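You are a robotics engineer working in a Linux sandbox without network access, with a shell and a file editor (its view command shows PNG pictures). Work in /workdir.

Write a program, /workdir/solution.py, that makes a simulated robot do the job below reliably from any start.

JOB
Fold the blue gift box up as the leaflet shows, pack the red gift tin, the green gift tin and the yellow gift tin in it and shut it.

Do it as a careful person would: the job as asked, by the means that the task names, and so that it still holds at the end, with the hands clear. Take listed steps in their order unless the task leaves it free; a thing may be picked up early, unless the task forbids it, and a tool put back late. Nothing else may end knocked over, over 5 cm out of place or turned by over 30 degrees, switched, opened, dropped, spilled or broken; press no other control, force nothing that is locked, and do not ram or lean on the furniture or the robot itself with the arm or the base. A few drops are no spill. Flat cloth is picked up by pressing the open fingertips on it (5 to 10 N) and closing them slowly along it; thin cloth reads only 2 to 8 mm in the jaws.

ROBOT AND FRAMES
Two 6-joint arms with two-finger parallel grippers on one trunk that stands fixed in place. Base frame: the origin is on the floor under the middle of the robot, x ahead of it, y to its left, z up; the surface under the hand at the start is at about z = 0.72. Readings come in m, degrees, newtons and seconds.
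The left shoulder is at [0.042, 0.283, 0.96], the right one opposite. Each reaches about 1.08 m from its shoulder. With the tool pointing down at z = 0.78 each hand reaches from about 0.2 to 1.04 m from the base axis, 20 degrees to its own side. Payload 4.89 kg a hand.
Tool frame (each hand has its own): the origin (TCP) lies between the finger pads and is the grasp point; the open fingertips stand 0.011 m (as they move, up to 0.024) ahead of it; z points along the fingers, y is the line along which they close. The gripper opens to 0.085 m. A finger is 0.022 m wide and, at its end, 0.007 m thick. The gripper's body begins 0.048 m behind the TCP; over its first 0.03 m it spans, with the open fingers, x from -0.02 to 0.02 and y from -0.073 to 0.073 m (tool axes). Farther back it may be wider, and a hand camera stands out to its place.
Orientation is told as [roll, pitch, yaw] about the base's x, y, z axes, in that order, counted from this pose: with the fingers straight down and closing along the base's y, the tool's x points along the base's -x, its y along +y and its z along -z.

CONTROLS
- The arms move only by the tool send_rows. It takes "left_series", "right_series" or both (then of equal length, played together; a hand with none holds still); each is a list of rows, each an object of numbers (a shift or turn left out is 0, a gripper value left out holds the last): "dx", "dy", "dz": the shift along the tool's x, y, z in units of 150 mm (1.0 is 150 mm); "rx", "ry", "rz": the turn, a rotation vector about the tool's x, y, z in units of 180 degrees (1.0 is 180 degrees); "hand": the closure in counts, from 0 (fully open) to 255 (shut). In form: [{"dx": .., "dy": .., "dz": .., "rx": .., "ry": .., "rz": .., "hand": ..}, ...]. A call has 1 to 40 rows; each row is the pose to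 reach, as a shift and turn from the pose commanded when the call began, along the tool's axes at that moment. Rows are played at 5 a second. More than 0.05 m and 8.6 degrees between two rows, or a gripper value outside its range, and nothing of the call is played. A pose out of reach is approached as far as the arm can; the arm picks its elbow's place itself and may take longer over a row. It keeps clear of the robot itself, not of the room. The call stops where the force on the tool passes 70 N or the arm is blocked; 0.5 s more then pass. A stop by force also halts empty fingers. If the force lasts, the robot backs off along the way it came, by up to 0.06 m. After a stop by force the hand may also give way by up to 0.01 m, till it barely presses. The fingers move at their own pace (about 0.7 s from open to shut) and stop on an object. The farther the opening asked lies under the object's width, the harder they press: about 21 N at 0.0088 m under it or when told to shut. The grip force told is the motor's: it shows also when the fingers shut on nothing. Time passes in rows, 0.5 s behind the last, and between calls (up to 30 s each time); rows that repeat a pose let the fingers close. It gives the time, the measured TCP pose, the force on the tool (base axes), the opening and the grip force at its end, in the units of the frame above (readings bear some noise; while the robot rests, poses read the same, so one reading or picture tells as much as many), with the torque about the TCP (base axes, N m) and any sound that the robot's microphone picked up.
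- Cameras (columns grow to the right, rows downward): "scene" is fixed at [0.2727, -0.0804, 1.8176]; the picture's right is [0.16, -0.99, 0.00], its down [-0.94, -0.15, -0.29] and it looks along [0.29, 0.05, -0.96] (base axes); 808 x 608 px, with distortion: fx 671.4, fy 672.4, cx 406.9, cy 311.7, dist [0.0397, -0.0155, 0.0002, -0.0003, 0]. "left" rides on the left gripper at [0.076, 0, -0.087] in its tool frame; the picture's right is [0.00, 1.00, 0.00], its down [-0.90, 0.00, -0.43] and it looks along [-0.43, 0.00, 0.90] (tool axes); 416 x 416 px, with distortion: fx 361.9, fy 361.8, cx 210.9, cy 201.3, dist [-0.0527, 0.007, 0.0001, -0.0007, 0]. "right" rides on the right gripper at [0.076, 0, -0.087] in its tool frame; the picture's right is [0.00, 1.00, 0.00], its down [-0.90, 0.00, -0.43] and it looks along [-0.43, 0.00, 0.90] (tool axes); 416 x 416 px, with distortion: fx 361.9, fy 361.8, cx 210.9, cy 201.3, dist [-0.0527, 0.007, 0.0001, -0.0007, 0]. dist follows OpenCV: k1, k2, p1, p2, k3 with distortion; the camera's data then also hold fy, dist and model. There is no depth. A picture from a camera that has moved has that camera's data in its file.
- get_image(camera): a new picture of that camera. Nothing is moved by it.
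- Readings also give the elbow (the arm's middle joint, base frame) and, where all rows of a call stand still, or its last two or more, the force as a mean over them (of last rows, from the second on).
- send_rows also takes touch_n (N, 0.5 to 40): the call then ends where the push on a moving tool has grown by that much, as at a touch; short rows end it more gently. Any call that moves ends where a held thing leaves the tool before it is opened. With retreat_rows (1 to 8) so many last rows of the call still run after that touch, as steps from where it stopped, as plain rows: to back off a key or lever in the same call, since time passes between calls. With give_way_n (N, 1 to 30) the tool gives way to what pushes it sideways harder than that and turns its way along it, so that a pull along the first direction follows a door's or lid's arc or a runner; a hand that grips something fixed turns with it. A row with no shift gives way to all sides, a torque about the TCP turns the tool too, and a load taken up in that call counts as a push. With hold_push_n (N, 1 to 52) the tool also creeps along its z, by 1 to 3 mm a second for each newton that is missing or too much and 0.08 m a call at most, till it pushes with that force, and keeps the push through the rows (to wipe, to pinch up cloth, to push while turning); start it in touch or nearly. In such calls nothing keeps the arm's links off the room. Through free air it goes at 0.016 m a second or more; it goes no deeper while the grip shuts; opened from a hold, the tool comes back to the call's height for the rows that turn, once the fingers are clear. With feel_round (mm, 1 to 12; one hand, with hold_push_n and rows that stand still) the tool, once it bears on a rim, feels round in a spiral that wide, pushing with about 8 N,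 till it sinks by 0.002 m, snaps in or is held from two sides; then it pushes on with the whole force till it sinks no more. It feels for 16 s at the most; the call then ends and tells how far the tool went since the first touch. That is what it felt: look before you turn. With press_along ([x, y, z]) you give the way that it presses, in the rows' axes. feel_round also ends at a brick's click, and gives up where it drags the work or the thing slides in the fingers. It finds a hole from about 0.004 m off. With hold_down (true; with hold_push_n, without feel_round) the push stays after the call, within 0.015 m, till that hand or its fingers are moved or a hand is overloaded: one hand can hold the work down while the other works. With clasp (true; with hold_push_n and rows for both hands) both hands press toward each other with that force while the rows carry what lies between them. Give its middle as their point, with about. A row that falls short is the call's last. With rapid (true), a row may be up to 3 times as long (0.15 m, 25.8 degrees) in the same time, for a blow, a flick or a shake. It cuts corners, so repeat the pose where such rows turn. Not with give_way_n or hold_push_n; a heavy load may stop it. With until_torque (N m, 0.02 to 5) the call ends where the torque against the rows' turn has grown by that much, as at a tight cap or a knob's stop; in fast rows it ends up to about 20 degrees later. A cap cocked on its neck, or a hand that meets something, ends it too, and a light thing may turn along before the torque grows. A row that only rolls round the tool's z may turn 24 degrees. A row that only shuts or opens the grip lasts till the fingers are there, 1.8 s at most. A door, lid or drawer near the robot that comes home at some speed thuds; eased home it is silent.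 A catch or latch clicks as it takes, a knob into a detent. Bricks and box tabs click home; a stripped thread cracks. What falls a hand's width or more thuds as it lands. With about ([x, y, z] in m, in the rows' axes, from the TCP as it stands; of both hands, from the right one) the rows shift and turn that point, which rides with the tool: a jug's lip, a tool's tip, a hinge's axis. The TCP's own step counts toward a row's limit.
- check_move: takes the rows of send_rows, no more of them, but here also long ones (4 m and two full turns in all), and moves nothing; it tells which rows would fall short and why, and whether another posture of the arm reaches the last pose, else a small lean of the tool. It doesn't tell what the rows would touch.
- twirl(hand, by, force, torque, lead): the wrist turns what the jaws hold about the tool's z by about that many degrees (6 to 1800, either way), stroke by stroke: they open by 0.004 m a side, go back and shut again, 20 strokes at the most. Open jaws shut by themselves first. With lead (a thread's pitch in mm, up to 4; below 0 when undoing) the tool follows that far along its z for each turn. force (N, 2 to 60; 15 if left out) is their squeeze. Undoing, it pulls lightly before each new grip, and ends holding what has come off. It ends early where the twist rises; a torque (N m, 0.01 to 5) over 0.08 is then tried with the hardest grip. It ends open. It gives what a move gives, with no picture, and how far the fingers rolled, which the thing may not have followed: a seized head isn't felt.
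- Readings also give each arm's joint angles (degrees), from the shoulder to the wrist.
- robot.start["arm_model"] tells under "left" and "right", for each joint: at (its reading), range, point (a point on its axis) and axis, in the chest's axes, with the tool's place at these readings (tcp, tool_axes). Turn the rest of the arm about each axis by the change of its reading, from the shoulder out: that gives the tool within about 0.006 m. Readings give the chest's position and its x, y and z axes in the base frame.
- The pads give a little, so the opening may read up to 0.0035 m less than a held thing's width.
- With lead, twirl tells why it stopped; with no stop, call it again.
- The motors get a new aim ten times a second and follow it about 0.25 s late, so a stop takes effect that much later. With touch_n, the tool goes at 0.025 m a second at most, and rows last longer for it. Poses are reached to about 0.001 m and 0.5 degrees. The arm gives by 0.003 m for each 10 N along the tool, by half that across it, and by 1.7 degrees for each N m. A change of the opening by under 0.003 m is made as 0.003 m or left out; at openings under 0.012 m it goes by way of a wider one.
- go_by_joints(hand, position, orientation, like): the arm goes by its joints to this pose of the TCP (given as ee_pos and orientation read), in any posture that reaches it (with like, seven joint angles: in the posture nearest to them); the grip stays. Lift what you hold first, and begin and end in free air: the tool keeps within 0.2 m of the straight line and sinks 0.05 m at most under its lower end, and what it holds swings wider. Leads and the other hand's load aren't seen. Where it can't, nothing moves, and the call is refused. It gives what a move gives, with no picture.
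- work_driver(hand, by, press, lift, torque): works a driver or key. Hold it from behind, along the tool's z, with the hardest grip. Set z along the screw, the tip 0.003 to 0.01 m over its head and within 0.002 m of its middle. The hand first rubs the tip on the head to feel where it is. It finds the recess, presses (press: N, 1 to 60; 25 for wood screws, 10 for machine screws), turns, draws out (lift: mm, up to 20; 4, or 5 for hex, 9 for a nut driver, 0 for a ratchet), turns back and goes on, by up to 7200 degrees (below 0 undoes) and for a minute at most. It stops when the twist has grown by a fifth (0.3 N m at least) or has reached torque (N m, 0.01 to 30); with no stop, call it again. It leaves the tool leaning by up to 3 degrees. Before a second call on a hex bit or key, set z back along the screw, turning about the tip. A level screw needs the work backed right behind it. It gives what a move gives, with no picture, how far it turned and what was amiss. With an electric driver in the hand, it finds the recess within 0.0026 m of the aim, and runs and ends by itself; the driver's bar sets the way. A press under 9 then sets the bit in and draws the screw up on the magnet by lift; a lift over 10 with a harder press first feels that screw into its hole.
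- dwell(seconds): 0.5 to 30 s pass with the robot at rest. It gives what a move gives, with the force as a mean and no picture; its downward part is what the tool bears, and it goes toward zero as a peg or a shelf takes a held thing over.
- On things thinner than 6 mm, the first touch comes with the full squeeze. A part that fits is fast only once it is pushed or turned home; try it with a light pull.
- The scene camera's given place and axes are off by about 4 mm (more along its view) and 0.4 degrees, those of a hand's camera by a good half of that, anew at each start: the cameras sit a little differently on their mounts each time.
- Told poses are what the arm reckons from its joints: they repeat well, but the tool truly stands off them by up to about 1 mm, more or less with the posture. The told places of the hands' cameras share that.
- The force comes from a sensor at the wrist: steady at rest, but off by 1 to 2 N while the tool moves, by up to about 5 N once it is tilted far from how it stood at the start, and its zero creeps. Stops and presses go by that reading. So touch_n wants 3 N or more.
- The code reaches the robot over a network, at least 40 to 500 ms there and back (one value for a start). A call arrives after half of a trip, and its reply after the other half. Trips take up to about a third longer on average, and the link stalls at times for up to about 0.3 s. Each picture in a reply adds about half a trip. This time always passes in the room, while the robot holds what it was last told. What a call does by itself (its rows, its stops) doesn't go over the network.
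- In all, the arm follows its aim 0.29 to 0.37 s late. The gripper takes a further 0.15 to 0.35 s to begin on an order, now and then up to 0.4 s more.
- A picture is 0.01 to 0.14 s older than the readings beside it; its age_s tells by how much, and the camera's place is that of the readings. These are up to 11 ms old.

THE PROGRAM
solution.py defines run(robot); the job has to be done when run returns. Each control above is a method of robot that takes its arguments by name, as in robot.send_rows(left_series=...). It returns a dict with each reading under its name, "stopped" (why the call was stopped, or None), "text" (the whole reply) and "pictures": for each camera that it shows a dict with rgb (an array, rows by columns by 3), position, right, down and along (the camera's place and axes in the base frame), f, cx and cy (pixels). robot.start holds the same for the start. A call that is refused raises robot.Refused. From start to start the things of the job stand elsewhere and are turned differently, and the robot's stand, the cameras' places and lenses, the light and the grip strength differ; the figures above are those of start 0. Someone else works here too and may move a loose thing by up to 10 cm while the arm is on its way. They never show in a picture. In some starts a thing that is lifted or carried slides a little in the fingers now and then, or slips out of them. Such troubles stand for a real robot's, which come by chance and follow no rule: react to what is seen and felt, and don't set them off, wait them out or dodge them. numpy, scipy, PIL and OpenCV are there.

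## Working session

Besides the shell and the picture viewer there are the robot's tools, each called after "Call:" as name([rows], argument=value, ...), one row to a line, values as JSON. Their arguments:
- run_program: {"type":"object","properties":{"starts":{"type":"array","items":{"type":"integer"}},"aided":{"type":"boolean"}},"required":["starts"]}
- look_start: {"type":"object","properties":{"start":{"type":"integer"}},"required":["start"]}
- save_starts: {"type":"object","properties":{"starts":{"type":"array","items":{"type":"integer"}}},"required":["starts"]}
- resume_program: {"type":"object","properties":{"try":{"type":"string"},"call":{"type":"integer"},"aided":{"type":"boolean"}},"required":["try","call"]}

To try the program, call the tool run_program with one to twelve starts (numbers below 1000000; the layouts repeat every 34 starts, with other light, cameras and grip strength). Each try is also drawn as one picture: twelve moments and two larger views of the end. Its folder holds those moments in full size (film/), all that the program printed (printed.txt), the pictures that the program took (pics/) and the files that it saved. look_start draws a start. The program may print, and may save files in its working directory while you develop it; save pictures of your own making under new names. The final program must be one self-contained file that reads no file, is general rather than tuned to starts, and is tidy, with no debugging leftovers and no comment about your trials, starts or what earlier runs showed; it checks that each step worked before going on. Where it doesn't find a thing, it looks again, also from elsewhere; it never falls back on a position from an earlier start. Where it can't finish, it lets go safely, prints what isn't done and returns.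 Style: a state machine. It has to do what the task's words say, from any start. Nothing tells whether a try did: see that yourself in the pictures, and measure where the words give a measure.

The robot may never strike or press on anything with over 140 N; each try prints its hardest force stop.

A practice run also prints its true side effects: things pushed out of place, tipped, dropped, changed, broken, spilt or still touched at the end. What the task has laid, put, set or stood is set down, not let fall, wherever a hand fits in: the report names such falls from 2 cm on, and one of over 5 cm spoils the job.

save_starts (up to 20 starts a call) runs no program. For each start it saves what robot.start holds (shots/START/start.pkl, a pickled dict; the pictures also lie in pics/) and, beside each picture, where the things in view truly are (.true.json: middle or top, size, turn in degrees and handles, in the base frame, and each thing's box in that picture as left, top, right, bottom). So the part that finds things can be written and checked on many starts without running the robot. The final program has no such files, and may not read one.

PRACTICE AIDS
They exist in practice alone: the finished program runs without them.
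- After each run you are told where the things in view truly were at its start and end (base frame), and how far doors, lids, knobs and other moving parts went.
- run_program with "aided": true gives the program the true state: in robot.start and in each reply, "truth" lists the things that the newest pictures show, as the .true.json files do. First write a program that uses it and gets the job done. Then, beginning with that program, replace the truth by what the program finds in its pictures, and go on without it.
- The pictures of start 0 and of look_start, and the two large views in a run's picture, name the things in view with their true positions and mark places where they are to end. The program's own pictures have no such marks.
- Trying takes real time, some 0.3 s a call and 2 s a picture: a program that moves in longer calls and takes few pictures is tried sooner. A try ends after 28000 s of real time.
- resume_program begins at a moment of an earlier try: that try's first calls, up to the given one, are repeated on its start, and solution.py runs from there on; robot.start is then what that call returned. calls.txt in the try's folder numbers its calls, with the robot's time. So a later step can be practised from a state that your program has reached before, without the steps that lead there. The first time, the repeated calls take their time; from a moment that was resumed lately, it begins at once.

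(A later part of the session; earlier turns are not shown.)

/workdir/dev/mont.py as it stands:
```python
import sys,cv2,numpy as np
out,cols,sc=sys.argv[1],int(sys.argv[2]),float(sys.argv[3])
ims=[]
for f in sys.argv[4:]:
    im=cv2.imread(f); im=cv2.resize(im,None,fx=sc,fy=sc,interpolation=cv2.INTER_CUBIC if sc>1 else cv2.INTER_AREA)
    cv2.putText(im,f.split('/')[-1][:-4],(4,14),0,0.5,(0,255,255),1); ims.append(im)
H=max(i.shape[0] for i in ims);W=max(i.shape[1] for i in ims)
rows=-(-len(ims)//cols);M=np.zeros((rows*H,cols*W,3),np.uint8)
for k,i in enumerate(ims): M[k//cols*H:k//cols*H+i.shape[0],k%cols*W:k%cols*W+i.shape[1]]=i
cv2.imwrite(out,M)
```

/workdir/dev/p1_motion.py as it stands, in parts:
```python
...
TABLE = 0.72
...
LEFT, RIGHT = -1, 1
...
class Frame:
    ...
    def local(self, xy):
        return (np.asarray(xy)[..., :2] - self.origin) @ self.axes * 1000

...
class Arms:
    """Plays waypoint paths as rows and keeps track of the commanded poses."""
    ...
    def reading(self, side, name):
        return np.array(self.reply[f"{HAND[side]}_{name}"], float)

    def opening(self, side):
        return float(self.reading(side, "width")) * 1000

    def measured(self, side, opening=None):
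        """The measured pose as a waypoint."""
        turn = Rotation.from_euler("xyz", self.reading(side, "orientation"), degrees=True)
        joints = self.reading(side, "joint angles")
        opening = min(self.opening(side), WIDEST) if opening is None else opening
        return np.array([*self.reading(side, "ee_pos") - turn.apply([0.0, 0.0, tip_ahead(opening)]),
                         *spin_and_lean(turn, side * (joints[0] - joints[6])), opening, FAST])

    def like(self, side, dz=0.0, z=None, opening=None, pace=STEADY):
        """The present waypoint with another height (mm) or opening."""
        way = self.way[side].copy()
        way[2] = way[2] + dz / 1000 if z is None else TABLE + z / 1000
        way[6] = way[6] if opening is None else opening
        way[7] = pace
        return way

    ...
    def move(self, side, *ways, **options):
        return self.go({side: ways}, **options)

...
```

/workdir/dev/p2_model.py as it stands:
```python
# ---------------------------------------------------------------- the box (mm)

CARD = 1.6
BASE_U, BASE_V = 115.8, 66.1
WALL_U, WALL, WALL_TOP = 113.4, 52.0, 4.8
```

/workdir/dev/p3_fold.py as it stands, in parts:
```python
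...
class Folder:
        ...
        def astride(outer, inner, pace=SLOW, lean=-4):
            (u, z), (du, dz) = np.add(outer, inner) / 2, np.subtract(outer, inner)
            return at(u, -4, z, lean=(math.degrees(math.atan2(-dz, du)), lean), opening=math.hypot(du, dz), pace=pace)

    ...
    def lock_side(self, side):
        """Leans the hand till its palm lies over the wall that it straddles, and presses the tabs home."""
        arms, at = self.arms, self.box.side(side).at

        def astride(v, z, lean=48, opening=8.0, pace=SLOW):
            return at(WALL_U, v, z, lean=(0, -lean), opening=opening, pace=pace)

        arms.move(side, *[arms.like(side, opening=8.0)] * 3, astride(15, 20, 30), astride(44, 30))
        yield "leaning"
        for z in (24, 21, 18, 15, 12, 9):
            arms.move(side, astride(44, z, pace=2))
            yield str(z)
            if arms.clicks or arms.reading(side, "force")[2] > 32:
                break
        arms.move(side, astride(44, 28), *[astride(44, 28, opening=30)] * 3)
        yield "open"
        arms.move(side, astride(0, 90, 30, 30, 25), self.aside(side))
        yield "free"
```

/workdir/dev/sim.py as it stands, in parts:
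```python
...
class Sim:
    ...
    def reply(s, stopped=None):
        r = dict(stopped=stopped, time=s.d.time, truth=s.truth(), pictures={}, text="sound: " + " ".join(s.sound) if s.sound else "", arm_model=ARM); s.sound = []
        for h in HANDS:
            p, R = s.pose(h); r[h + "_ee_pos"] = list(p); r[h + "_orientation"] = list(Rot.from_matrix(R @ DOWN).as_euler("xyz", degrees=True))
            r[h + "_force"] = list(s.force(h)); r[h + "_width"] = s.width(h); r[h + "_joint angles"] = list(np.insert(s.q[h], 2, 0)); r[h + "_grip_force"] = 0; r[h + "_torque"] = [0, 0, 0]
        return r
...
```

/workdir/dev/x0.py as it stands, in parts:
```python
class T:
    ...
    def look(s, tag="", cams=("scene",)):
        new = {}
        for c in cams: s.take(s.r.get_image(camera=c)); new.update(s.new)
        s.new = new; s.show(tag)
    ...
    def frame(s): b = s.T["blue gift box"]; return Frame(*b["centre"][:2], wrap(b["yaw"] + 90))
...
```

View /workdir/v/a.png

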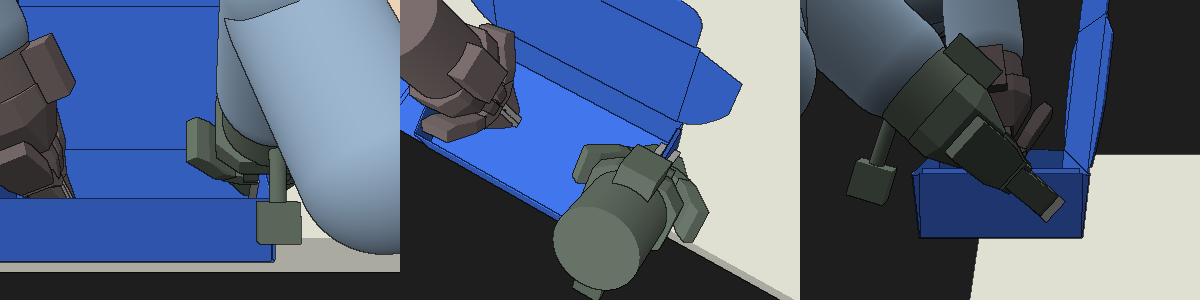

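```bash
cd /workdir/dev; cat > x1.py <<'E'
def run(robot):
    A = Arms(robot); t = T(robot, A); EDGE = 0.555; ALL = ("scene", "left", "right")
    t.look("start"); F = Folder(A, t.frame(), EDGE)
    A.way[RIGHT][6] = 0
    try:
        for tag in F.lock_side(RIGHT):
            print(A.opening(RIGHT), F.box.local(A.measured(RIGHT)[:3]).round(1), round((A.measured(RIGHT)[2] - TABLE) * 1000, 1), [l for l in A.reply["text"].splitlines() if "sound" in l or "click" in l])
            t.look(tag, ALL if tag in ("leaning", "15", "free") else ("scene",))
    except Setback as e: print(e); t.look("setback", ALL)
E
cat p1_motion.py p2_model.py p3_fold.py x0.py x1.py > ../solution.py
```

```text
(no output)
```

Call:
resume_program(try="runs/015_start31", call=76, aided=true)

```text
start 31: the program ran to its end; ended at 206 s after 23 calls; force stops 0; side effects: tin gift is still touched; picture: runs/018_start31/film.png
truly, at the start (base frame, m): blue gift box middle [0.694, 0.019, 0.721], turned -87.0 degrees; red gift tin middle [0.671, -0.384, 0.731], turned 179.0 degrees; blue gift box inside top [0.698, 0.02, 0.722], turned -87.0 degrees; green gift tin middle [0.825, -0.295, 0.731], turned -81.0 degrees; yellow gift tin middle [0.856, 0.404, 0.731], turned 53.0 degrees; blue gift box right front ear middle [0.61, -0.127, 0.721], turned to -0.0 degrees (shut 90.0, open 0.0); blue gift box left inner wall middle [0.685, 0.217, 0.721], turned to 0.0 degrees (shut 90.0, open 0.0); blue gift box right inner wall middle [0.703, -0.179, 0.721], turned to 0.0 degrees (shut 90.0, open 0.0); blue gift box left wall top middle [0.686, 0.189, 0.721], turned to 0.0 degrees (shut 90.0, open 0.0); blue gift box right wall top middle [0.701, -0.151, 0.721],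 turned to 0.0 degrees (shut 90.0, open 0.0); blue gift box left outer wall middle [0.687, 0.161, 0.721], turned to 0.0 degrees (shut 90.0, open 0.0); blue gift box right outer wall middle [0.7, -0.122, 0.721], turned to 0.0 degrees (shut 90.0, open 0.0); blue gift box left front ear middle [0.597, 0.158, 0.721], turned to -0.0 degrees (shut 90.0, open 0.0); blue gift box left back ear middle [0.778, 0.166, 0.721], turned to 0.0 degrees (shut 90.0, open 0.0); blue gift box front wall middle [0.602, 0.015, 0.721], turned to 0.0 degrees (shut 90.0, open 0.0); blue gift box right back ear middle [0.791, -0.119, 0.721], turned to 0.0 degrees (shut 90.0, open 0.0)
truly, at the end (base frame, m): blue gift box middle [0.587, 0.0, 0.721], turned -80.0 degrees; red gift tin middle [0.671, -0.384, 0.731], turned 179.0 degrees; blue gift box inside top [0.591, 0.0, 0.722], turned -80.0 degrees; green gift tin middle [0.825, -0.295, 0.731], turned -81.0 degrees; yellow gift tin middle [0.856, 0.404, 0.731], turned 53.0 degrees; blue gift box left front ear middle [0.527, 0.11, 0.749], turned to 77.9 degrees (shut 90.0, open 0.0); blue gift box left back ear middle [0.606, 0.125, 0.749], turned to 76.6 degrees (shut 90.0, open 0.0); blue gift box left outer wall middle [0.563, 0.139, 0.721], turned to 0.2 degrees (shut 90.0, open 0.0); blue gift box front wall middle [0.519, -0.012, 0.747], turned to 83.7 degrees (shut 90.0, open 0.0); blue gift box back wall middle [0.655, 0.011, 0.747], turned to 83.3 degrees (shut 90.0, open 0.0); blue gift box left wall top middle [0.558, 0.167, 0.721], turned to 0.1 degrees (shut 90.0, open 0.0); blue gift box lid middle [0.665, 0.013, 0.837], turned to 0.4 degrees (shut 90.0, open 0.0); blue gift box left lid wing middle [0.64, 0.137, 0.841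], turned to 12.2 degrees (shut 90.0, open 0.0); blue gift box left inner wall middle [0.553, 0.195, 0.721], turned to -0.0 degrees (shut 90.0, open 0.0); blue gift box right wall top middle [0.613, -0.147, 0.764], turned to 29.4 degrees (shut 90.0, open 0.0); blue gift box right inner wall middle [0.609, -0.125, 0.777], turned to 74.5 degrees (shut 90.0, open 0.0)
truly, parts that move: blue gift box right front ear turns from 90 (shut) to 0 (open) degrees: -0 at the start, -0 to 90 on the way, 89.5 at the end; blue gift box left inner wall turns from 90 (shut) to 0 (open) degrees: 0 at the start, 0 to 0 on the way, -0 at the end; blue gift box right inner wall turns from 90 (shut) to 0 (open) degrees: 0 at the start, 0 to 125.6 on the way, 74.5 at the end; blue gift box left wall top turns from 90 (shut) to 0 (open) degrees: 0 at the start, 0 to 0.1 on the way, 0.1 at the end; blue gift box right wall top turns from 90 (shut) to 0 (open) degrees: 0 at the start, 0 to 55.6 on the way, 29.4 at the end; blue gift box left outer wall turns from 90 (shut) to 0 (open) degrees: 0 at the start, 0 to 0.2 on the way, 0.2 at the end; blue gift box right outer wall turns from 90 (shut) to 0 (open) degrees: 0 at the start, 0 to 90.5 on the way, 89.6 at the end; blue gift box left front ear turns from 90 (shut) to 0 (open) degrees: -0 at the start, -0 to 77.9 on the way, 77.9 at the end
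start t=186 ([0.573, -0.001, 0.721], -89.0, 0) rwt=54 riw=121 row=90 rfe=90 lbe=77 lfe=78 bw=82 fw=82 F [ 0  1 19] [-3 -1 15] clicks 0
11.5 [112.3  41.2] 22.3 []
leaning t=190 ([0.589, 0.0, 0.721], -80.0, 0) riw=126 row=90 rwt=54 rfe=90 lfe=78 lbe=77 fw=84 bw=84 F [ 9  1 18] [-7  1  0] clicks 0
12.0 [112.3  41.4] 22.2 []
24 t=193 ([0.589, 0.0, 0.721], -80.0, 0) riw=125 row=90 rwt=54 rfe=90 lfe=78 lbe=77 fw=84 bw=84 F [10  1 17] [-8 -3 12] clicks 0
12.0 [112.3  41.5] 21.9 []
21 t=194 ([0.589, 0.0, 0.721], -80.0, 0) riw=125 row=90 rwt=55 rfe=90 lfe=78 lbe=77 fw=84 bw=84 F [10  1 17] [-8 -3 18] clicks 0
12.4 [112.3  41.7] 21.7 []
18 t=196 ([0.588, 0.0, 0.721], -80.0, 0) riw=124 row=90 rwt=55 rfe=90 lfe=78 lbe=77 fw=84 bw=84 F [10  1 17] [-8 -4 23] clicks 0
12.0 [112.3  41.8] 21.4 []
15 t=197 ([0.588, 0.0, 0.721], -80.0, 0) riw=124 row=90 rwt=56 rfe=90 lfe=78 lbe=77 fw=84 bw=84 F [10  1 17] [-8 -4 30] clicks 0
12.0 [112.5  41.5] 20.5 []
12 t=200 ([0.588, 0.0, 0.721], -80.0, 0) riw=124 row=90 rwt=55 rfe=90 lfe=78 lbe=77 fw=84 bw=84 F [10  1 16] [-8 -4 37] clicks 0
30.0 [113.8  43.8] 21.8 []
open t=202 ([0.588, 0.0, 0.721], -80.0, 0) riw=118 row=90 rwt=47 rfe=90 lfe=78 lbe=77 fw=84 bw=84 F [ 7  1 18] [-1 -2  1] clicks 0
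0.0 [249.8 -30.4] 134.7 []
free t=205 ([0.587, 0.0, 0.721], -80.0, 0) lfe=78 lbe=77 fw=84 bw=83 llw=12 rwt=29 riw=74 F [ 4  2 19] [ 0  0 -1] clicks 0
```

```bash
cd /workdir; ls runs/018_start31/pics | grep png; python dev/mont.py v/a.png 3 1.0 $(ls runs/018_start31/pics/*_right.png | tail -3)
```

```text
099_scene.png
101_scene.png
102_left.png
103_right.png
105_scene.png
107_scene.png
109_scene.png
111_scene.png
112_left.png
113_right.png
115_scene.png
117_scene.png
119_scene.png
120_left.png
121_right.png
```

View /workdir/v/a.png

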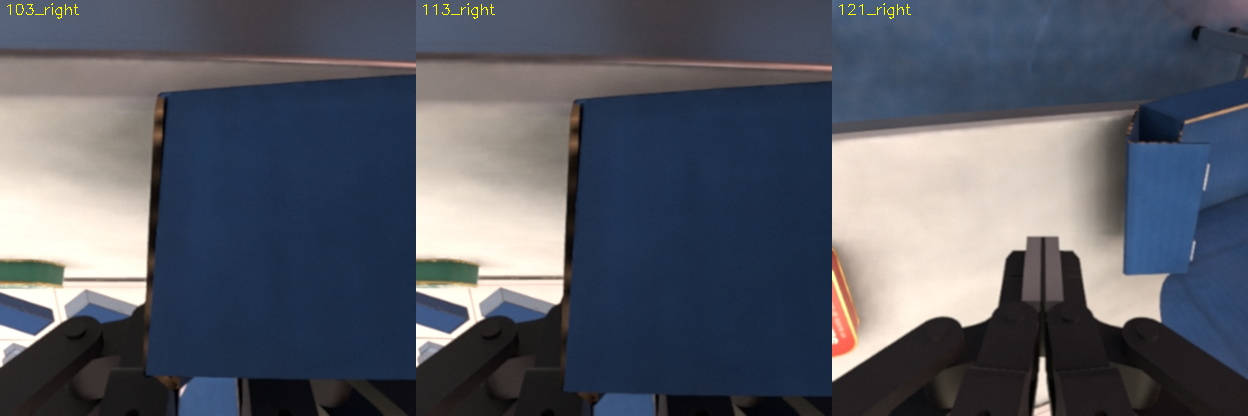

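```bash
cd /workdir/dev; python - <<'E'
s=open('p3_fold.py').read()
s=s.replace("lean=48, opening=8.0, pace","lean=48, opening=13.0, pace").replace("arms.move(side, *[arms.like(side, opening=8.0)] * 3, astride(15, 20, 30), astride(44, 30))\n","arms.move(side, *[arms.like(side, opening=13.0)] * 3)\n        yield 'loose'\n        arms.move(side, astride(15, 22, 30), astride(46, 32))\n").replace("astride(44,","astride(46,").replace("(24, 21, 18, 15, 12, 9)","(28, 25, 22, 19, 16, 13, 10, 7)")
open('p3_fold.py','w').write(s)
E
sed -i 's/    A.way\[RIGHT\]\[6\] = 0/    A.way[RIGHT] = F.box.side(RIGHT).at(WALL_U, -4, 16, lean=(0, -18))/; s/"leaning", "15", "free"/"leaning", "16"/' x1.py
cat p1_motion.py p2_model.py p3_fold.py x0.py x1.py > ../solution.py
```

```text
(no output)
```

Call:
resume_program(try="runs/015_start31", call=76, aided=true)

```text
start 31: the program ran to its end; ended at 211 s after 29 calls; force stops 0; side effects: tin gift is still touched; picture: runs/019_start31/film.png
truly, at the start (base frame, m): blue gift box middle [0.694, 0.019, 0.721], turned -87.0 degrees; red gift tin middle [0.671, -0.384, 0.731], turned 179.0 degrees; blue gift box inside top [0.698, 0.02, 0.722], turned -87.0 degrees; green gift tin middle [0.825, -0.295, 0.731], turned -81.0 degrees; yellow gift tin middle [0.856, 0.404, 0.731], turned 53.0 degrees; blue gift box right front ear middle [0.61, -0.127, 0.721], turned to -0.0 degrees (shut 90.0, open 0.0); blue gift box left inner wall middle [0.685, 0.217, 0.721], turned to 0.0 degrees (shut 90.0, open 0.0); blue gift box right inner wall middle [0.703, -0.179, 0.721], turned to 0.0 degrees (shut 90.0, open 0.0); blue gift box left wall top middle [0.686, 0.189, 0.721], turned to 0.0 degrees (shut 90.0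, open 0.0); blue gift box right wall top middle [0.701, -0.151, 0.721], turned to 0.0 degrees (shut 90.0, open 0.0); blue gift box left outer wall middle [0.687, 0.161, 0.721], turned to 0.0 degrees (shut 90.0, open 0.0); blue gift box right outer wall middle [0.7, -0.122, 0.721], turned to 0.0 degrees (shut 90.0, open 0.0); blue gift box left front ear middle [0.597, 0.158, 0.721], turned to -0.0 degrees (shut 90.0, open 0.0); blue gift box left back ear middle [0.778, 0.166, 0.721], turned to 0.0 degrees (shut 90.0, open 0.0); blue gift box front wall middle [0.602, 0.015, 0.721], turned to 0.0 degrees (shut 90.0, open 0.0); blue gift box right back ear middle [0.791, -0.119, 0.721], turned to 0.0 degrees (shut 90.0, open 0.0)
truly, at the end (base frame, m): blue gift box middle [0.573, -0.001, 0.721], turned -89.0 degrees; red gift tin middle [0.671, -0.384, 0.731], turned 179.0 degrees; blue gift box inside top [0.577, -0.001, 0.722], turned -89.0 degrees; green gift tin middle [0.825, -0.295, 0.731], turned -81.0 degrees; yellow gift tin middle [0.856, 0.404, 0.731], turned 53.0 degrees; blue gift box left back ear middle [0.612, 0.12, 0.749], turned to 76.6 degrees (shut 90.0, open 0.0); blue gift box left front ear middle [0.531, 0.118, 0.749], turned to 77.9 degrees (shut 90.0, open 0.0); blue gift box left outer wall middle [0.571, 0.141, 0.721], turned to 0.0 degrees (shut 90.0, open 0.0); blue gift box back wall middle [0.642, 0.0, 0.747], turned to 83.5 degrees (shut 90.0, open 0.0); blue gift box front wall middle [0.504, -0.002, 0.747], turned to 83.6 degrees (shut 90.0, open 0.0); blue gift box left wall top middle [0.571, 0.169, 0.721], turned to 0.1 degrees (shut 90.0, open 0.0); blue gift box lid middle [0.651, 0.0, 0.837], turned to 0.9 degrees (shut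 90.0, open 0.0); blue gift box left lid wing middle [0.646, 0.126, 0.841], turned to 12.2 degrees (shut 90.0, open 0.0); blue gift box left inner wall middle [0.571, 0.197, 0.721], turned to -0.0 degrees (shut 90.0, open 0.0); blue gift box right lid wing middle [0.653, -0.127, 0.841], turned to 0.0 degrees (shut 90.0, open 0.0); blue gift box right wall top middle [0.574, -0.15, 0.764], turned to 28.4 degrees (shut 90.0, open 0.0)
truly, parts that move: blue gift box right front ear turns from 90 (shut) to 0 (open) degrees: -0 at the start, -0 to 90 on the way, 89.5 at the end; blue gift box left inner wall turns from 90 (shut) to 0 (open) degrees: 0 at the start, 0 to 0 on the way, -0 at the end; blue gift box right inner wall turns from 90 (shut) to 0 (open) degrees: 0 at the start, 0 to 125 on the way, 116.3 at the end; blue gift box left wall top turns from 90 (shut) to 0 (open) degrees: 0 at the start, 0 to 0.1 on the way, 0.1 at the end; blue gift box right wall top turns from 90 (shut) to 0 (open) degrees: 0 at the start, 0 to 53.6 on the way, 28.4 at the end; blue gift box left outer wall turns from 90 (shut) to 0 (open) degrees: 0 at the start, 0 to 0 on the way, 0 at the end; blue gift box right outer wall turns from 90 (shut) to 0 (open) degrees: 0 at the start, 0 to 90.3 on the way, 89.4 at the end; blue gift box left front ear turns from 90 (shut) to 0 (open) degrees: -0 at the start, -0 to 77.9 on the way, 77.9 at the end
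start t=186 ([0.573, -0.001, 0.721], -89.0, 0) rwt=54 riw=121 row=90 rfe=90 lbe=77 lfe=78 bw=82 fw=82 F [ 0  1 19] [-3 -1 15] clicks 0
13.700000000000001 [112.7  -4.9] 13.5 []
loose t=189 ([0.573, -0.001, 0.721], -89.0, 0) riw=121 row=90 rwt=52 rfe=90 lbe=77 lfe=78 bw=84 fw=84 F [ 0  2 20] [ 0  1 -1] clicks 0
13.700000000000001 [112.3  47.2] 17.6 []
leaning t=191 ([0.573, -0.001, 0.721], -89.0, 0) riw=124 row=90 rwt=48 lbe=77 lfe=78 rfe=90 bw=84 fw=84 F [ 0  2 20] [-1 -1  0] clicks 0
13.700000000000001 [112.2  46.6] 14.2 []
28 t=194 ([0.573, -0.001, 0.721], -89.0, 0) riw=124 row=90 rwt=48 lbe=77 lfe=78 rfe=90 bw=84 fw=84 F [ 0  2 20] [ 0 -1  1] clicks 0
13.700000000000001 [112.6  45.2] 10.6 []
25 t=195 ([0.573, -0.001, 0.721], -89.0, 0) riw=125 row=90 rwt=48 lbe=77 lfe=78 rfe=90 bw=84 fw=84 F [-1  2 20] [ 0 -1  1] clicks 0
13.700000000000001 [112.3  45.1] 8.1 []
22 t=197 ([0.573, -0.001, 0.721], -89.0, 0) riw=125 row=90 rwt=48 lbe=77 lfe=78 rfe=90 bw=84 fw=84 F [ 0  2 20] [ 0 -1  2] clicks 0
13.2 [112.5  44.7] 6.7 []
19 t=198 ([0.573, -0.001, 0.721], -89.0, 0) row=90 riw=125 rwt=48 lbe=77 rfe=90 lfe=78 bw=84 fw=84 F [ 0  2 19] [ 0 -2  6] clicks 0
13.700000000000001 [112.5  44.7] 6.6 []
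16 t=200 ([0.573, -0.001, 0.721], -89.0, 0) row=90 riw=125 rwt=48 lbe=77 rfe=90 lfe=78 bw=84 fw=84 F [ 0  2 19] [ 2 -1 11] clicks 0
13.700000000000001 [112.1  44.6] 6.4 []
13 t=202 ([0.573, -0.001, 0.721], -89.0, 0) row=90 riw=125 rwt=48 lbe=77 rfe=90 lfe=78 bw=84 fw=84 F [ 0  1 19] [ 4  0 16] clicks 0
14.1 [111.8  44.6] 6.9 []
10 t=204 ([0.573, -0.001, 0.721], -89.0, 0) row=90 riw=125 rwt=48 lbe=77 rfe=90 lfe=78 bw=84 fw=84 F [ 0  2 19] [ 3 -1 20] clicks 0
14.1 [111.2  44.7] 6.7 []
7 t=205 ([0.573, -0.001, 0.721], -89.0, 0) riw=125 row=90 rwt=48 lbe=77 rfe=90 lfe=78 bw=84 fw=84 F [ 1  2 19] [ 6  0 26] clicks 0
30.900000000000002 [112.2  46.1] 14.2 []
open t=208 ([0.573, -0.001, 0.721], -89.0, 0) riw=116 row=89 rwt=46 lbe=77 lfe=78 rfe=90 bw=84 fw=84 F [ 0  2 20] [ 0 -1  1] clicks 0
0.0 [248.9  -0.7] 140.6 []
free t=211 ([0.573, -0.001, 0.721], -89.0, 0) lbe=77 lfe=78 bw=84 fw=84 llw=12 rwt=28 F [ 0  2 20] [ 0  1 -1] clicks 0
```

```bash
cd /workdir/dev; cat > x1.py <<'E'
def run(robot):
    A = Arms(robot); t = T(robot, A); EDGE = 0.555; ALL = ("scene", "left", "right")
    t.look("start"); F = Folder(A, t.frame(), EDGE)
    A.way[RIGHT][6] = 0
    try:
        for tag in F.lock_side(RIGHT):
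            if tag == "loose": A.way[RIGHT] = A.measured(RIGHT, 13)
            print(A.opening(RIGHT), F.box.local(A.measured(RIGHT)[:3]).round(1), round((A.measured(RIGHT)[2] - TABLE) * 1000, 1), A.measured(RIGHT)[3:6].round(), A.reading(RIGHT, "torque").round(2), [l for l in A.reply["text"].splitlines() if "sound" in l or "click" in l])
            t.look(tag, ALL if tag in ("leaning", "16") else ("scene",))
    except Setback as e: print(e); t.look("setback", ALL)
E
cat p1_motion.py p2_model.py p3_fold.py x0.py x1.py > ../solution.py
```

```text
(no output)
```

Call:
resume_program(try="runs/015_start31", call=76, aided=true)

```text
start 31: the program ran to its end; ended at 211 s after 29 calls; force stops 0; side effects: tin gift is still touched; picture: runs/020_start31/film.png
truly, at the start (base frame, m): blue gift box middle [0.694, 0.019, 0.721], turned -87.0 degrees; red gift tin middle [0.671, -0.384, 0.731], turned 179.0 degrees; blue gift box inside top [0.698, 0.02, 0.722], turned -87.0 degrees; green gift tin middle [0.825, -0.295, 0.731], turned -81.0 degrees; yellow gift tin middle [0.856, 0.404, 0.731], turned 53.0 degrees; blue gift box right front ear middle [0.61, -0.127, 0.721], turned to -0.0 degrees (shut 90.0, open 0.0); blue gift box left inner wall middle [0.685, 0.217, 0.721], turned to 0.0 degrees (shut 90.0, open 0.0); blue gift box right inner wall middle [0.703, -0.179, 0.721], turned to 0.0 degrees (shut 90.0, open 0.0); blue gift box left wall top middle [0.686, 0.189, 0.721], turned to 0.0 degrees (shut 90.0, open 0.0); blue gift box right wall top middle [0.701, -0.151, 0.721], turned to 0.0 degrees (shut 90.0, open 0.0); blue gift box left outer wall middle [0.687, 0.161, 0.721], turned to 0.0 degrees (shut 90.0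, open 0.0); blue gift box right outer wall middle [0.7, -0.122, 0.721], turned to 0.0 degrees (shut 90.0, open 0.0); blue gift box left front ear middle [0.597, 0.158, 0.721], turned to -0.0 degrees (shut 90.0, open 0.0); blue gift box left back ear middle [0.778, 0.166, 0.721], turned to 0.0 degrees (shut 90.0, open 0.0); blue gift box front wall middle [0.602, 0.015, 0.721], turned to 0.0 degrees (shut 90.0, open 0.0); blue gift box right back ear middle [0.791, -0.119, 0.721], turned to 0.0 degrees (shut 90.0, open 0.0)
truly, at the end (base frame, m): blue gift box middle [0.573, -0.001, 0.721], turned -89.0 degrees; red gift tin middle [0.671, -0.384, 0.731], turned 179.0 degrees; blue gift box inside top [0.577, -0.001, 0.722], turned -89.0 degrees; green gift tin middle [0.825, -0.295, 0.731], turned -81.0 degrees; yellow gift tin middle [0.856, 0.404, 0.731], turned 53.0 degrees; blue gift box left back ear middle [0.612, 0.119, 0.749], turned to 76.6 degrees (shut 90.0, open 0.0); blue gift box left front ear middle [0.532, 0.118, 0.748], turned to 77.9 degrees (shut 90.0, open 0.0); blue gift box left outer wall middle [0.572, 0.141, 0.721], turned to 0.0 degrees (shut 90.0, open 0.0); blue gift box back wall middle [0.642, 0.0, 0.747], turned to 83.5 degrees (shut 90.0, open 0.0); blue gift box front wall middle [0.504, -0.002, 0.747], turned to 84.2 degrees (shut 90.0, open 0.0); blue gift box left wall top middle [0.571, 0.169, 0.721], turned to 0.1 degrees (shut 90.0, open 0.0); blue gift box lid middle [0.651, 0.0, 0.837], turned to 0.9 degrees (shut 90.0, open 0.0); blue gift box left lid wing middle [0.646, 0.126, 0.841], turned to 12.2 degrees (shut 90.0, open 0.0); blue gift box left inner wall middle [0.571, 0.197, 0.721], turned to -0.0 degrees (shut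 90.0, open 0.0); blue gift box right wall top middle [0.574, -0.15, 0.764], turned to 37.6 degrees (shut 90.0, open 0.0); blue gift box right inner wall middle [0.574, -0.126, 0.773], turned to 74.8 degrees (shut 90.0, open 0.0)
truly, parts that move: blue gift box right front ear turns from 90 (shut) to 0 (open) degrees: -0 at the start, -0 to 90.1 on the way, 89.4 at the end; blue gift box left inner wall turns from 90 (shut) to 0 (open) degrees: 0 at the start, 0 to 0 on the way, -0 at the end; blue gift box right inner wall turns from 90 (shut) to 0 (open) degrees: 0 at the start, 0 to 125.2 on the way, 74.8 at the end; blue gift box left wall top turns from 90 (shut) to 0 (open) degrees: 0 at the start, 0 to 0.1 on the way, 0.1 at the end; blue gift box right wall top turns from 90 (shut) to 0 (open) degrees: 0 at the start, 0 to 75.2 on the way, 37.6 at the end; blue gift box left outer wall turns from 90 (shut) to 0 (open) degrees: 0 at the start, 0 to 0 on the way, 0 at the end; blue gift box right outer wall turns from 90 (shut) to 0 (open) degrees: 0 at the start, 0 to 90.5 on the way, 88.7 at the end; blue gift box left front ear turns from 90 (shut) to 0 (open) degrees: -0 at the start, -0 to 77.9 on the way, 77.9 at the end
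82 F [ 0  1 19] [-3 -1 15] clicks 0
13.700000000000001 [112.7  -4.9] 13.5 [ 1. -4. -0.] [ 0.06 -0.01 -0.01] []
loose t=189 ([0.573, -0.001, 0.721], -89.0, 0) riw=121 row=90 rwt=52 rfe=90 lbe=77 lfe=78 bw=84 fw=84 F [ 0  2 20] [ 0  1 -1] clicks 0
13.700000000000001 [113.2  46.1] 32.9 [  1. -48.  -1.] [0.26 0.03 0.3 ] []
leaning t=192 ([0.573, -0.001, 0.721], -89.0, 0) rwt=46 riw=124 row=90 lbe=77 rfe=90 lfe=78 bw=84 fw=84 F [ 0  2 20] [-1 -1  1] clicks 0
13.700000000000001 [113.2  45.3] 28.2 [  1. -48.  -1.] [0.22 0.11 0.23] []
28 t=194 ([0.573, -0.001, 0.721], -89.0, 0) rwt=48 riw=123 row=90 rfe=90 lbe=77 lfe=78 bw=84 fw=84 F [ 0  2 20] [ 0 -1  2] clicks 0
13.700000000000001 [113.9  45.5] 25.5 [  1. -48.  -1.] [0.23 0.1  0.26] []
25 t=195 ([0.573, -0.001, 0.721], -89.0, 0) rwt=49 riw=124 row=90 rfe=90 lbe=77 lfe=78 bw=84 fw=84 F [ 0  2 20] [ 0 -1  2] clicks 0
13.700000000000001 [113.1  45.8] 22.2 [  1. -48.  -1.] [0.22 0.1  0.24] []
22 t=197 ([0.573, -0.001, 0.721], -89.0, 0) riw=124 row=90 rwt=48 rfe=90 lbe=77 lfe=78 bw=84 fw=84 F [ 0  2 19] [ 0 -1  2] clicks 0
13.700000000000001 [112.9  45.6] 19.7 [  1. -48.  -1.] [0.2  0.1  0.23] []
19 t=198 ([0.573, -0.001, 0.721], -89.0, 0) riw=124 row=90 rwt=48 rfe=90 lbe=77 lfe=78 bw=84 fw=84 F [ 0  2 20] [ 0 -1  2] clicks 0
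13.700000000000001 [113.6  45.7] 16.8 [  1. -48.  -1.] [0.21 0.   0.22] []
16 t=200 ([0.573, -0.001, 0.721], -89.0, 0) riw=125 row=90 rwt=49 rfe=90 lbe=77 lfe=78 bw=84 fw=84 F [ 0  2 20] [ 0 -1  1] clicks 0
13.700000000000001 [113.1  45.3] 15.1 [  1. -48.  -1.] [0.2  0.15 0.24] []
13 t=202 ([0.573, -0.001, 0.721], -89.0, 0) riw=121 row=90 rwt=52 rfe=90 lbe=77 lfe=78 bw=84 fw=84 F [ 0  2 20] [-2 -2  5] clicks 0
13.700000000000001 [112.8  45.4] 14.2 [  1. -47.  -1.] [0.18 0.37 0.23] []
10 t=204 ([0.573, -0.001, 0.721], -89.0, 0) riw=113 row=90 rwt=61 rfe=90 lbe=77 lfe=78 bw=84 fw=84 F [ 0  1 20] [ 0 -1 10] clicks 0
13.700000000000001 [112.8  45.2] 12.9 [  1. -47.  -1.] [0.26 0.51 0.26] []
7 t=205 ([0.573, -0.001, 0.721], -89.0, 0) riw=99 row=90 rwt=75 rfe=90 lbe=77 lfe=78 bw=84 fw=84 F [ 0  1 19] [-1 -1 14] clicks 0
29.6 [113.4  46.3] 28.5 [  1. -48.  -1.] [ 0.2  -0.07  0.22] []
open t=208 ([0.573, -0.001, 0.721], -89.0, 0) rwt=55 riw=104 row=89 lbe=77 rfe=89 lfe=78 bw=84 fw=84 F [ 0  2 20] [-1 -1  0] clicks 0
0.0 [249.5 -30.9] 141.1 [  1.  -8. -20.] [ 0.04 -0.05 -0.01] []
free t=211 ([0.573, -0.001, 0.721], -89.0, 0) lbe=77 lfe=78 bw=84 fw=84 llw=12 rwt=38 riw=75 F [ 0  3 20] [ 0  0 -1] clicks 0
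```

```bash
cd /workdir/dev; sed -i 's/lean=48, opening=13.0/lean=53, opening=13.0/; s/(28, 25, 22, 19, 16, 13, 10, 7)/(18, 14, 11, 8, 5, 2, -1)/; s/if arms.clicks or arms.reading(side, "force")\[2\] > 32/if arms.clicks or arms.reading(side, "force")[2] > 36/' p3_fold.py
sed -i 's/"leaning", "16"/"free",/' x1.py
cat p1_motion.py p2_model.py p3_fold.py x0.py x1.py > ../solution.py
```

```text
(no output)
```

Call:
resume_program(try="runs/015_start31", call=76, aided=true)

```text
start 31: the program ran to its end; ended at 209 s after 23 calls; force stops 0; side effects: tin gift is still touched; picture: runs/021_start31/film.png
truly, at the start (base frame, m): blue gift box middle [0.694, 0.019, 0.721], turned -87.0 degrees; red gift tin middle [0.671, -0.384, 0.731], turned 179.0 degrees; blue gift box inside top [0.698, 0.02, 0.722], turned -87.0 degrees; green gift tin middle [0.825, -0.295, 0.731], turned -81.0 degrees; yellow gift tin middle [0.856, 0.404, 0.731], turned 53.0 degrees; blue gift box right front ear middle [0.61, -0.127, 0.721], turned to -0.0 degrees (shut 90.0, open 0.0); blue gift box left inner wall middle [0.685, 0.217, 0.721], turned to 0.0 degrees (shut 90.0, open 0.0); blue gift box right inner wall middle [0.703, -0.179, 0.721], turned to 0.0 degrees (shut 90.0, open 0.0); blue gift box left wall top middle [0.686, 0.189, 0.721], turned to 0.0 degrees (shut 90.0, open 0.0); blue gift box right wall top middle [0.701, -0.151, 0.721], turned to 0.0 degrees (shut 90.0, open 0.0); blue gift box left outer wall middle [0.687, 0.161, 0.721], turned to 0.0 degrees (shut 90.0, open 0.0); blue gift box right outer wall middle [0.7, -0.122, 0.721], turned to 0.0 degrees (shut 90.0, open 0.0); blue gift box left front ear middle [0.597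, 0.158, 0.721], turned to -0.0 degrees (shut 90.0, open 0.0); blue gift box left back ear middle [0.778, 0.166, 0.721], turned to 0.0 degrees (shut 90.0, open 0.0); blue gift box front wall middle [0.602, 0.015, 0.721], turned to 0.0 degrees (shut 90.0, open 0.0); blue gift box right back ear middle [0.791, -0.119, 0.721], turned to 0.0 degrees (shut 90.0, open 0.0)
truly, at the end (base frame, m): blue gift box middle [0.573, -0.001, 0.721], turned -89.0 degrees; red gift tin middle [0.671, -0.384, 0.731], turned 179.0 degrees; blue gift box inside top [0.577, -0.001, 0.722], turned -89.0 degrees; green gift tin middle [0.825, -0.295, 0.731], turned -81.0 degrees; yellow gift tin middle [0.856, 0.404, 0.731], turned 53.0 degrees; blue gift box left back ear middle [0.612, 0.12, 0.749], turned to 76.6 degrees (shut 90.0, open 0.0); blue gift box left front ear middle [0.532, 0.118, 0.748], turned to 77.9 degrees (shut 90.0, open 0.0); blue gift box left outer wall middle [0.571, 0.141, 0.721], turned to 0.0 degrees (shut 90.0, open 0.0); blue gift box back wall middle [0.642, 0.0, 0.747], turned to 83.5 degrees (shut 90.0, open 0.0); blue gift box front wall middle [0.504, -0.002, 0.747], turned to 84.1 degrees (shut 90.0, open 0.0); blue gift box left wall top middle [0.571, 0.169, 0.721], turned to 0.1 degrees (shut 90.0, open 0.0); blue gift box lid middle [0.651, 0.0, 0.837], turned to 0.9 degrees (shut 90.0, open 0.0); blue gift box left lid wing middle [0.646, 0.126, 0.841], turned to 12.2 degrees (shut 90.0, open 0.0); blue gift box left inner wall middle [0.571, 0.197, 0.721], turned to -0.0 degrees (shut 90.0, open 0.0); blue gift box right wall top middle [0.574, -0.15, 0.764], turned to 41.0 degrees (shut 90.0, open 0.0); blue gift box right inner wall middle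 [0.574, -0.125, 0.773], turned to 71.8 degrees (shut 90.0, open 0.0)
truly, parts that move: blue gift box right front ear turns from 90 (shut) to 0 (open) degrees: -0 at the start, -0 to 90 on the way, 89.4 at the end; blue gift box left inner wall turns from 90 (shut) to 0 (open) degrees: 0 at the start, 0 to 0 on the way, -0 at the end; blue gift box right inner wall turns from 90 (shut) to 0 (open) degrees: 0 at the start, 0 to 123.4 on the way, 71.8 at the end; blue gift box left wall top turns from 90 (shut) to 0 (open) degrees: 0 at the start, 0 to 0.1 on the way, 0.1 at the end; blue gift box right wall top turns from 90 (shut) to 0 (open) degrees: 0 at the start, 0 to 76.7 on the way, 41 at the end; blue gift box left outer wall turns from 90 (shut) to 0 (open) degrees: 0 at the start, 0 to 0 on the way, 0 at the end; blue gift box right outer wall turns from 90 (shut) to 0 (open) degrees: 0 at the start, 0 to 90.1 on the way, 88.6 at the end; blue gift box left front ear turns from 90 (shut) to 0 (open) degrees: -0 at the start, -0 to 77.9 on the way, 77.9 at the end
start t=186 ([0.573, -0.001, 0.721], -89.0, 0) rwt=54 riw=121 row=90 rfe=90 lbe=77 lfe=78 bw=82 fw=82 F [ 0  1 19] [-3 -1 15] clicks 0
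13.700000000000001 [112.7  -4.9] 13.6 [ 1. -4. -0.] [ 0.04 -0.01  0.  ] []
loose t=189 ([0.573, -0.001, 0.721], -89.0, 0) riw=121 row=90 rwt=52 rfe=90 lbe=77 lfe=78 bw=84 fw=84 F [ 0  2 20] [ 0  1 -1] clicks 0
13.700000000000001 [113.2  45.1] 32.8 [  1. -53.  -1.] [ 0.24 -0.03  0.31] []
leaning t=191 ([0.573, -0.001, 0.721], -89.0, 0) rwt=47 riw=123 row=90 rfe=90 lbe=77 lfe=78 bw=84 fw=84 F [ 0  2 20] [-2 -1  1] clicks 0
13.700000000000001 [113.   45.4] 20.4 [  1. -52.  -1.] [0.22 0.3  0.27] []
18 t=194 ([0.573, -0.001, 0.721], -89.0, 0) riw=122 row=90 rwt=51 rfe=90 lbe=77 lfe=78 bw=84 fw=84 F [ 0  2 20] [0 0 7] clicks 0
13.700000000000001 [113.   45.3] 19.1 [  1. -52.  -1.] [0.18 0.65 0.24] []
14 t=196 ([0.573, -0.001, 0.721], -89.0, 0) riw=105 row=89 rwt=69 rfe=90 lbe=77 lfe=78 bw=84 fw=84 F [ 0  1 19] [ 0  0 13] clicks 0
13.700000000000001 [112.9  45.3] 18.2 [  1. -52.  -1.] [0.18 0.86 0.2 ] []
11 t=197 ([0.573, -0.001, 0.721], -89.0, 0) riw=98 row=89 rwt=76 rfe=90 lbe=77 lfe=78 bw=84 fw=84 F [ 0  2 19] [ 0  0 20] clicks 0
13.700000000000001 [112.8  45.1] 17.7 [  1. -52.  -1.] [0.19 1.18 0.25] []
8 t=199 ([0.573, -0.001, 0.721], -89.0, 0) riw=98 row=89 rwt=76 rfe=90 lbe=77 lfe=78 bw=84 fw=84 F [ 1  1 19] [ 0  0 26] clicks 0
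13.700000000000001 [112.8  44.9] 17.2 [  1. -52.  -1.] [0.22 1.43 0.3 ] []
5 t=200 ([0.573, -0.001, 0.721], -89.0, 0) riw=97 row=89 rwt=76 rfe=90 lbe=77 lfe=78 bw=84 fw=84 F [ 1  1 18] [-1 -2 32] clicks 0
13.700000000000001 [112.8  44.6] 16.7 [  1. -51.  -1.] [0.23 1.82 0.31] []
2 t=202 ([0.573, -0.001, 0.721], -89.0, 0) riw=97 row=89 rwt=77 rfe=90 lbe=77 lfe=78 bw=84 fw=84 F [ 1  1 18] [ 0 -2 40] clicks 0
30.900000000000002 [113.5  45.7] 28.2 [  1. -53.  -1.] [0.23 0.06 0.3 ] []
open t=205 ([0.573, -0.001, 0.721], -89.0, 0) rwt=59 riw=99 row=89 rfe=89 lbe=77 lfe=78 bw=84 fw=84 F [ 0  2 20] [ 0 -2  1] clicks 0
0.0 [249.9 -30.7] 141.1 [  1.  -8. -20.] [0.09 0.02 0.02] []
free t=208 ([0.573, -0.001, 0.721], -89.0, 0) lbe=77 lfe=78 bw=84 fw=84 llw=12 rwt=41 riw=72 F [-1  2 20] [ 0 -1 -1] clicks 0
```

```bash
cd /workdir/dev; python - <<'E'
s=open('p3_fold.py').read()
i=s.index("        for z in (18, 14"); j=s.index("        arms.move(side, astride(46, 28), *")
s=s[:i]+'''        for z, opening in ((14, 13), (14, 0), (11, 0), (8, 0), (5, 0), (2, 0)):
            arms.move(side, *[astride(46, z, opening=opening, pace=3)] * 2)
            yield str(z)
            if arms.clicks or arms.reading(side, "force")[2] > 36:
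                break
'''+s[j:]
s=s.replace("arms.move(side, astride(46, 28), *[astride(46, 28, opening=30)] * 3)","arms.move(side, *[arms.like(side, opening=30)] * 3, astride(46, 28, opening=30))")
open('p3_fold.py','w').write(s)
E
cat p1_motion.py p2_model.py p3_fold.py x0.py x1.py > ../solution.py
```

```text
(no output)
```

Call:
resume_program(try="runs/015_start31", call=76, aided=true)

```text
start 31: the program ran to its end; ended at 210 s after 23 calls; force stops 0; side effects: tin gift is still touched; picture: runs/022_start31/film.png
truly, at the start (base frame, m): blue gift box middle [0.694, 0.019, 0.721], turned -87.0 degrees; red gift tin middle [0.671, -0.384, 0.731], turned 179.0 degrees; blue gift box inside top [0.698, 0.02, 0.722], turned -87.0 degrees; green gift tin middle [0.825, -0.295, 0.731], turned -81.0 degrees; yellow gift tin middle [0.856, 0.404, 0.731], turned 53.0 degrees; blue gift box right front ear middle [0.61, -0.127, 0.721], turned to -0.0 degrees (shut 90.0, open 0.0); blue gift box left inner wall middle [0.685, 0.217, 0.721], turned to 0.0 degrees (shut 90.0, open 0.0); blue gift box right inner wall middle [0.703, -0.179, 0.721], turned to 0.0 degrees (shut 90.0, open 0.0); blue gift box left wall top middle [0.686, 0.189, 0.721], turned to 0.0 degrees (shut 90.0, open 0.0); blue gift box right wall top middle [0.701, -0.151, 0.721], turned to 0.0 degrees (shut 90.0, open 0.0); blue gift box left outer wall middle [0.687, 0.161, 0.721], turned to 0.0 degrees (shut 90.0, open 0.0); blue gift box right outer wall middle [0.7, -0.122, 0.721], turned to 0.0 degrees (shut 90.0, open 0.0); blue gift box left front ear middle [0.597, 0.158, 0.721], turned to -0.0 degrees (shut 90.0, open 0.0); blue gift box left back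 ear middle [0.778, 0.166, 0.721], turned to 0.0 degrees (shut 90.0, open 0.0); blue gift box front wall middle [0.602, 0.015, 0.721], turned to 0.0 degrees (shut 90.0, open 0.0); blue gift box right back ear middle [0.791, -0.119, 0.721], turned to 0.0 degrees (shut 90.0, open 0.0)
truly, at the end (base frame, m): blue gift box middle [0.573, -0.001, 0.721], turned -89.0 degrees; red gift tin middle [0.671, -0.384, 0.731], turned 179.0 degrees; blue gift box inside top [0.577, -0.001, 0.722], turned -89.0 degrees; green gift tin middle [0.825, -0.295, 0.731], turned -81.0 degrees; yellow gift tin middle [0.856, 0.404, 0.731], turned 53.0 degrees; blue gift box left back ear middle [0.61, 0.12, 0.747], turned to 76.6 degrees (shut 90.0, open 0.0); blue gift box left front ear middle [0.533, 0.118, 0.747], turned to 77.9 degrees (shut 90.0, open 0.0); blue gift box left outer wall middle [0.571, 0.141, 0.721], turned to 0.0 degrees (shut 90.0, open 0.0); blue gift box back wall middle [0.64, 0.0, 0.747], turned to 86.9 degrees (shut 90.0, open 0.0); blue gift box front wall middle [0.506, -0.002, 0.747], turned to 86.9 degrees (shut 90.0, open 0.0); blue gift box left wall top middle [0.571, 0.169, 0.721], turned to 0.1 degrees (shut 90.0, open 0.0); blue gift box lid middle [0.645, 0.0, 0.838], turned to 0.7 degrees (shut 90.0, open 0.0); blue gift box left lid wing middle [0.639, 0.126, 0.841], turned to 12.2 degrees (shut 90.0, open 0.0); blue gift box left inner wall middle [0.571, 0.197, 0.721], turned to -0.0 degrees (shut 90.0, open 0.0); blue gift box right inner wall middle [0.574, -0.112, 0.747], turned to 86.3 degrees (shut 90.0, open 0.0); blue gift box right lid wing middle [0.646, -0.127, 0.841], turned to 0.0 degrees (shut 90.0, open 0.0)
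truly, parts that move: blue gift box right front ear turns from 90 (shut) to 0 (open) degrees: -0 at the start, -0 to 90 on the way, 89.6 at the end; blue gift box left inner wall turns from 90 (shut) to 0 (open) degrees: 0 at the start, 0 to 0 on the way, -0 at the end; blue gift box right inner wall turns from 90 (shut) to 0 (open) degrees: 0 at the start, 0 to 123.3 on the way, 86.3 at the end; blue gift box left wall top turns from 90 (shut) to 0 (open) degrees: 0 at the start, 0 to 0.1 on the way, 0.1 at the end; blue gift box right wall top turns from 90 (shut) to 0 (open) degrees: 0 at the start, 0 to 92.9 on the way, 92.9 at the end; blue gift box left outer wall turns from 90 (shut) to 0 (open) degrees: 0 at the start, 0 to 0 on the way, 0 at the end; blue gift box right outer wall turns from 90 (shut) to 0 (open) degrees: 0 at the start, 0 to 90.1 on the way, 89.5 at the end; blue gift box left front ear turns from 90 (shut) to 0 (open) degrees: -0 at the start, -0 to 77.9 on the way, 77.9 at the end
start t=186 ([0.573, -0.001, 0.721], -89.0, 0) rwt=54 riw=121 row=90 rfe=90 lbe=77 lfe=78 bw=82 fw=82 F [ 0  1 19] [-3 -1 15] clicks 0
13.700000000000001 [112.7  -4.9] 13.5 [ 1. -4. -0.] [ 0.06 -0.01 -0.01] []
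loose t=189 ([0.573, -0.001, 0.721], -89.0, 0) riw=121 row=90 rwt=52 rfe=90 lbe=77 lfe=78 bw=84 fw=84 F [ 0  2 20] [ 0  1 -1] clicks 0
13.700000000000001 [112.9  45.4] 33.2 [  1. -53.  -1.] [ 0.24 -0.01  0.33] []
leaning t=191 ([0.573, -0.001, 0.721], -89.0, 0) rwt=47 riw=123 row=90 rfe=90 lbe=77 lfe=78 bw=84 fw=84 F [ 0  1 19] [-2 -1  1] clicks 0
13.700000000000001 [112.9  45.9] 19.3 [  1. -52.  -1.] [0.26 0.67 0.35] []
14 t=194 ([0.573, -0.001, 0.721], -89.0, 0) riw=110 row=90 rwt=64 rfe=90 lbe=77 lfe=78 bw=84 fw=84 F [ 0  2 19] [ 1 -2 14] clicks 0
6.3 [114.1  46.1] 18.9 [  0. -52.  -0.] [ 0.06 -0.1  -0.21] []
14 t=196 ([0.573, -0.001, 0.721], -89.0, 0) riw=108 row=90 rwt=72 rfe=90 lbe=77 lfe=78 bw=84 fw=84 F [ 0  1 19] [ 2 -1 10] clicks 0
6.3 [114.2  46.1] 18.7 [  0. -52.  -1.] [ 0.06  0.86 -0.22] []
11 t=198 ([0.573, -0.001, 0.721], -89.0, 0) riw=107 row=90 rwt=74 rfe=90 lbe=77 lfe=78 bw=84 fw=84 F [ 0  2 20] [ 4 -4 17] clicks 0
6.3 [114.3  46. ] 18.2 [  0. -52.  -1.] [0.04 0.93 0.06] []
8 t=199 ([0.573, -0.001, 0.721], -89.0, 0) riw=104 row=90 rwt=76 rfe=90 lbe=77 lfe=78 bw=84 fw=84 F [ 0  2 19] [ 2 -4 26] clicks 0
6.3 [114.2  46. ] 18.1 [  0. -52.  -1.] [0.03 0.63 0.16] []
5 t=201 ([0.573, -0.001, 0.721], -89.0, 0) riw=102 row=90 rwt=78 rfe=90 lbe=77 lfe=78 bw=84 fw=84 F [ 0  2 19] [ 2 -4 33] clicks 0
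6.3 [114.1  46. ] 17.5 [  0. -52.  -1.] [-0.05  1.57 -0.36] []
2 t=202 ([0.573, -0.001, 0.721], -89.0, 0) riw=94 row=90 rwt=86 rfe=90 lbe=77 lfe=78 bw=85 fw=85 F [ 1  1 18] [ 2 -2 39] clicks 0
30.4 [113.6  45.5] 28.0 [  1. -53.  -1.] [ 0.18 -0.04  0.23] ['heard: click, click']
open t=206 ([0.573, -0.001, 0.721], -89.0, 0) rwt=93 riw=86 row=90 rfe=90 lbe=77 lfe=78 bw=87 fw=87 F [ 0  2 20] [ 0 -2  0] clicks 1
0.0 [249.5 -30.8] 141.6 [  1.  -8. -20.] [0.1  0.01 0.  ] []
free t=209 ([0.573, -0.001, 0.721], -89.0, 0) lbe=77 lfe=78 bw=87 fw=87 llw=12 riw=86 F [-1  3 20] [ 0 -1 -1] clicks 1
```

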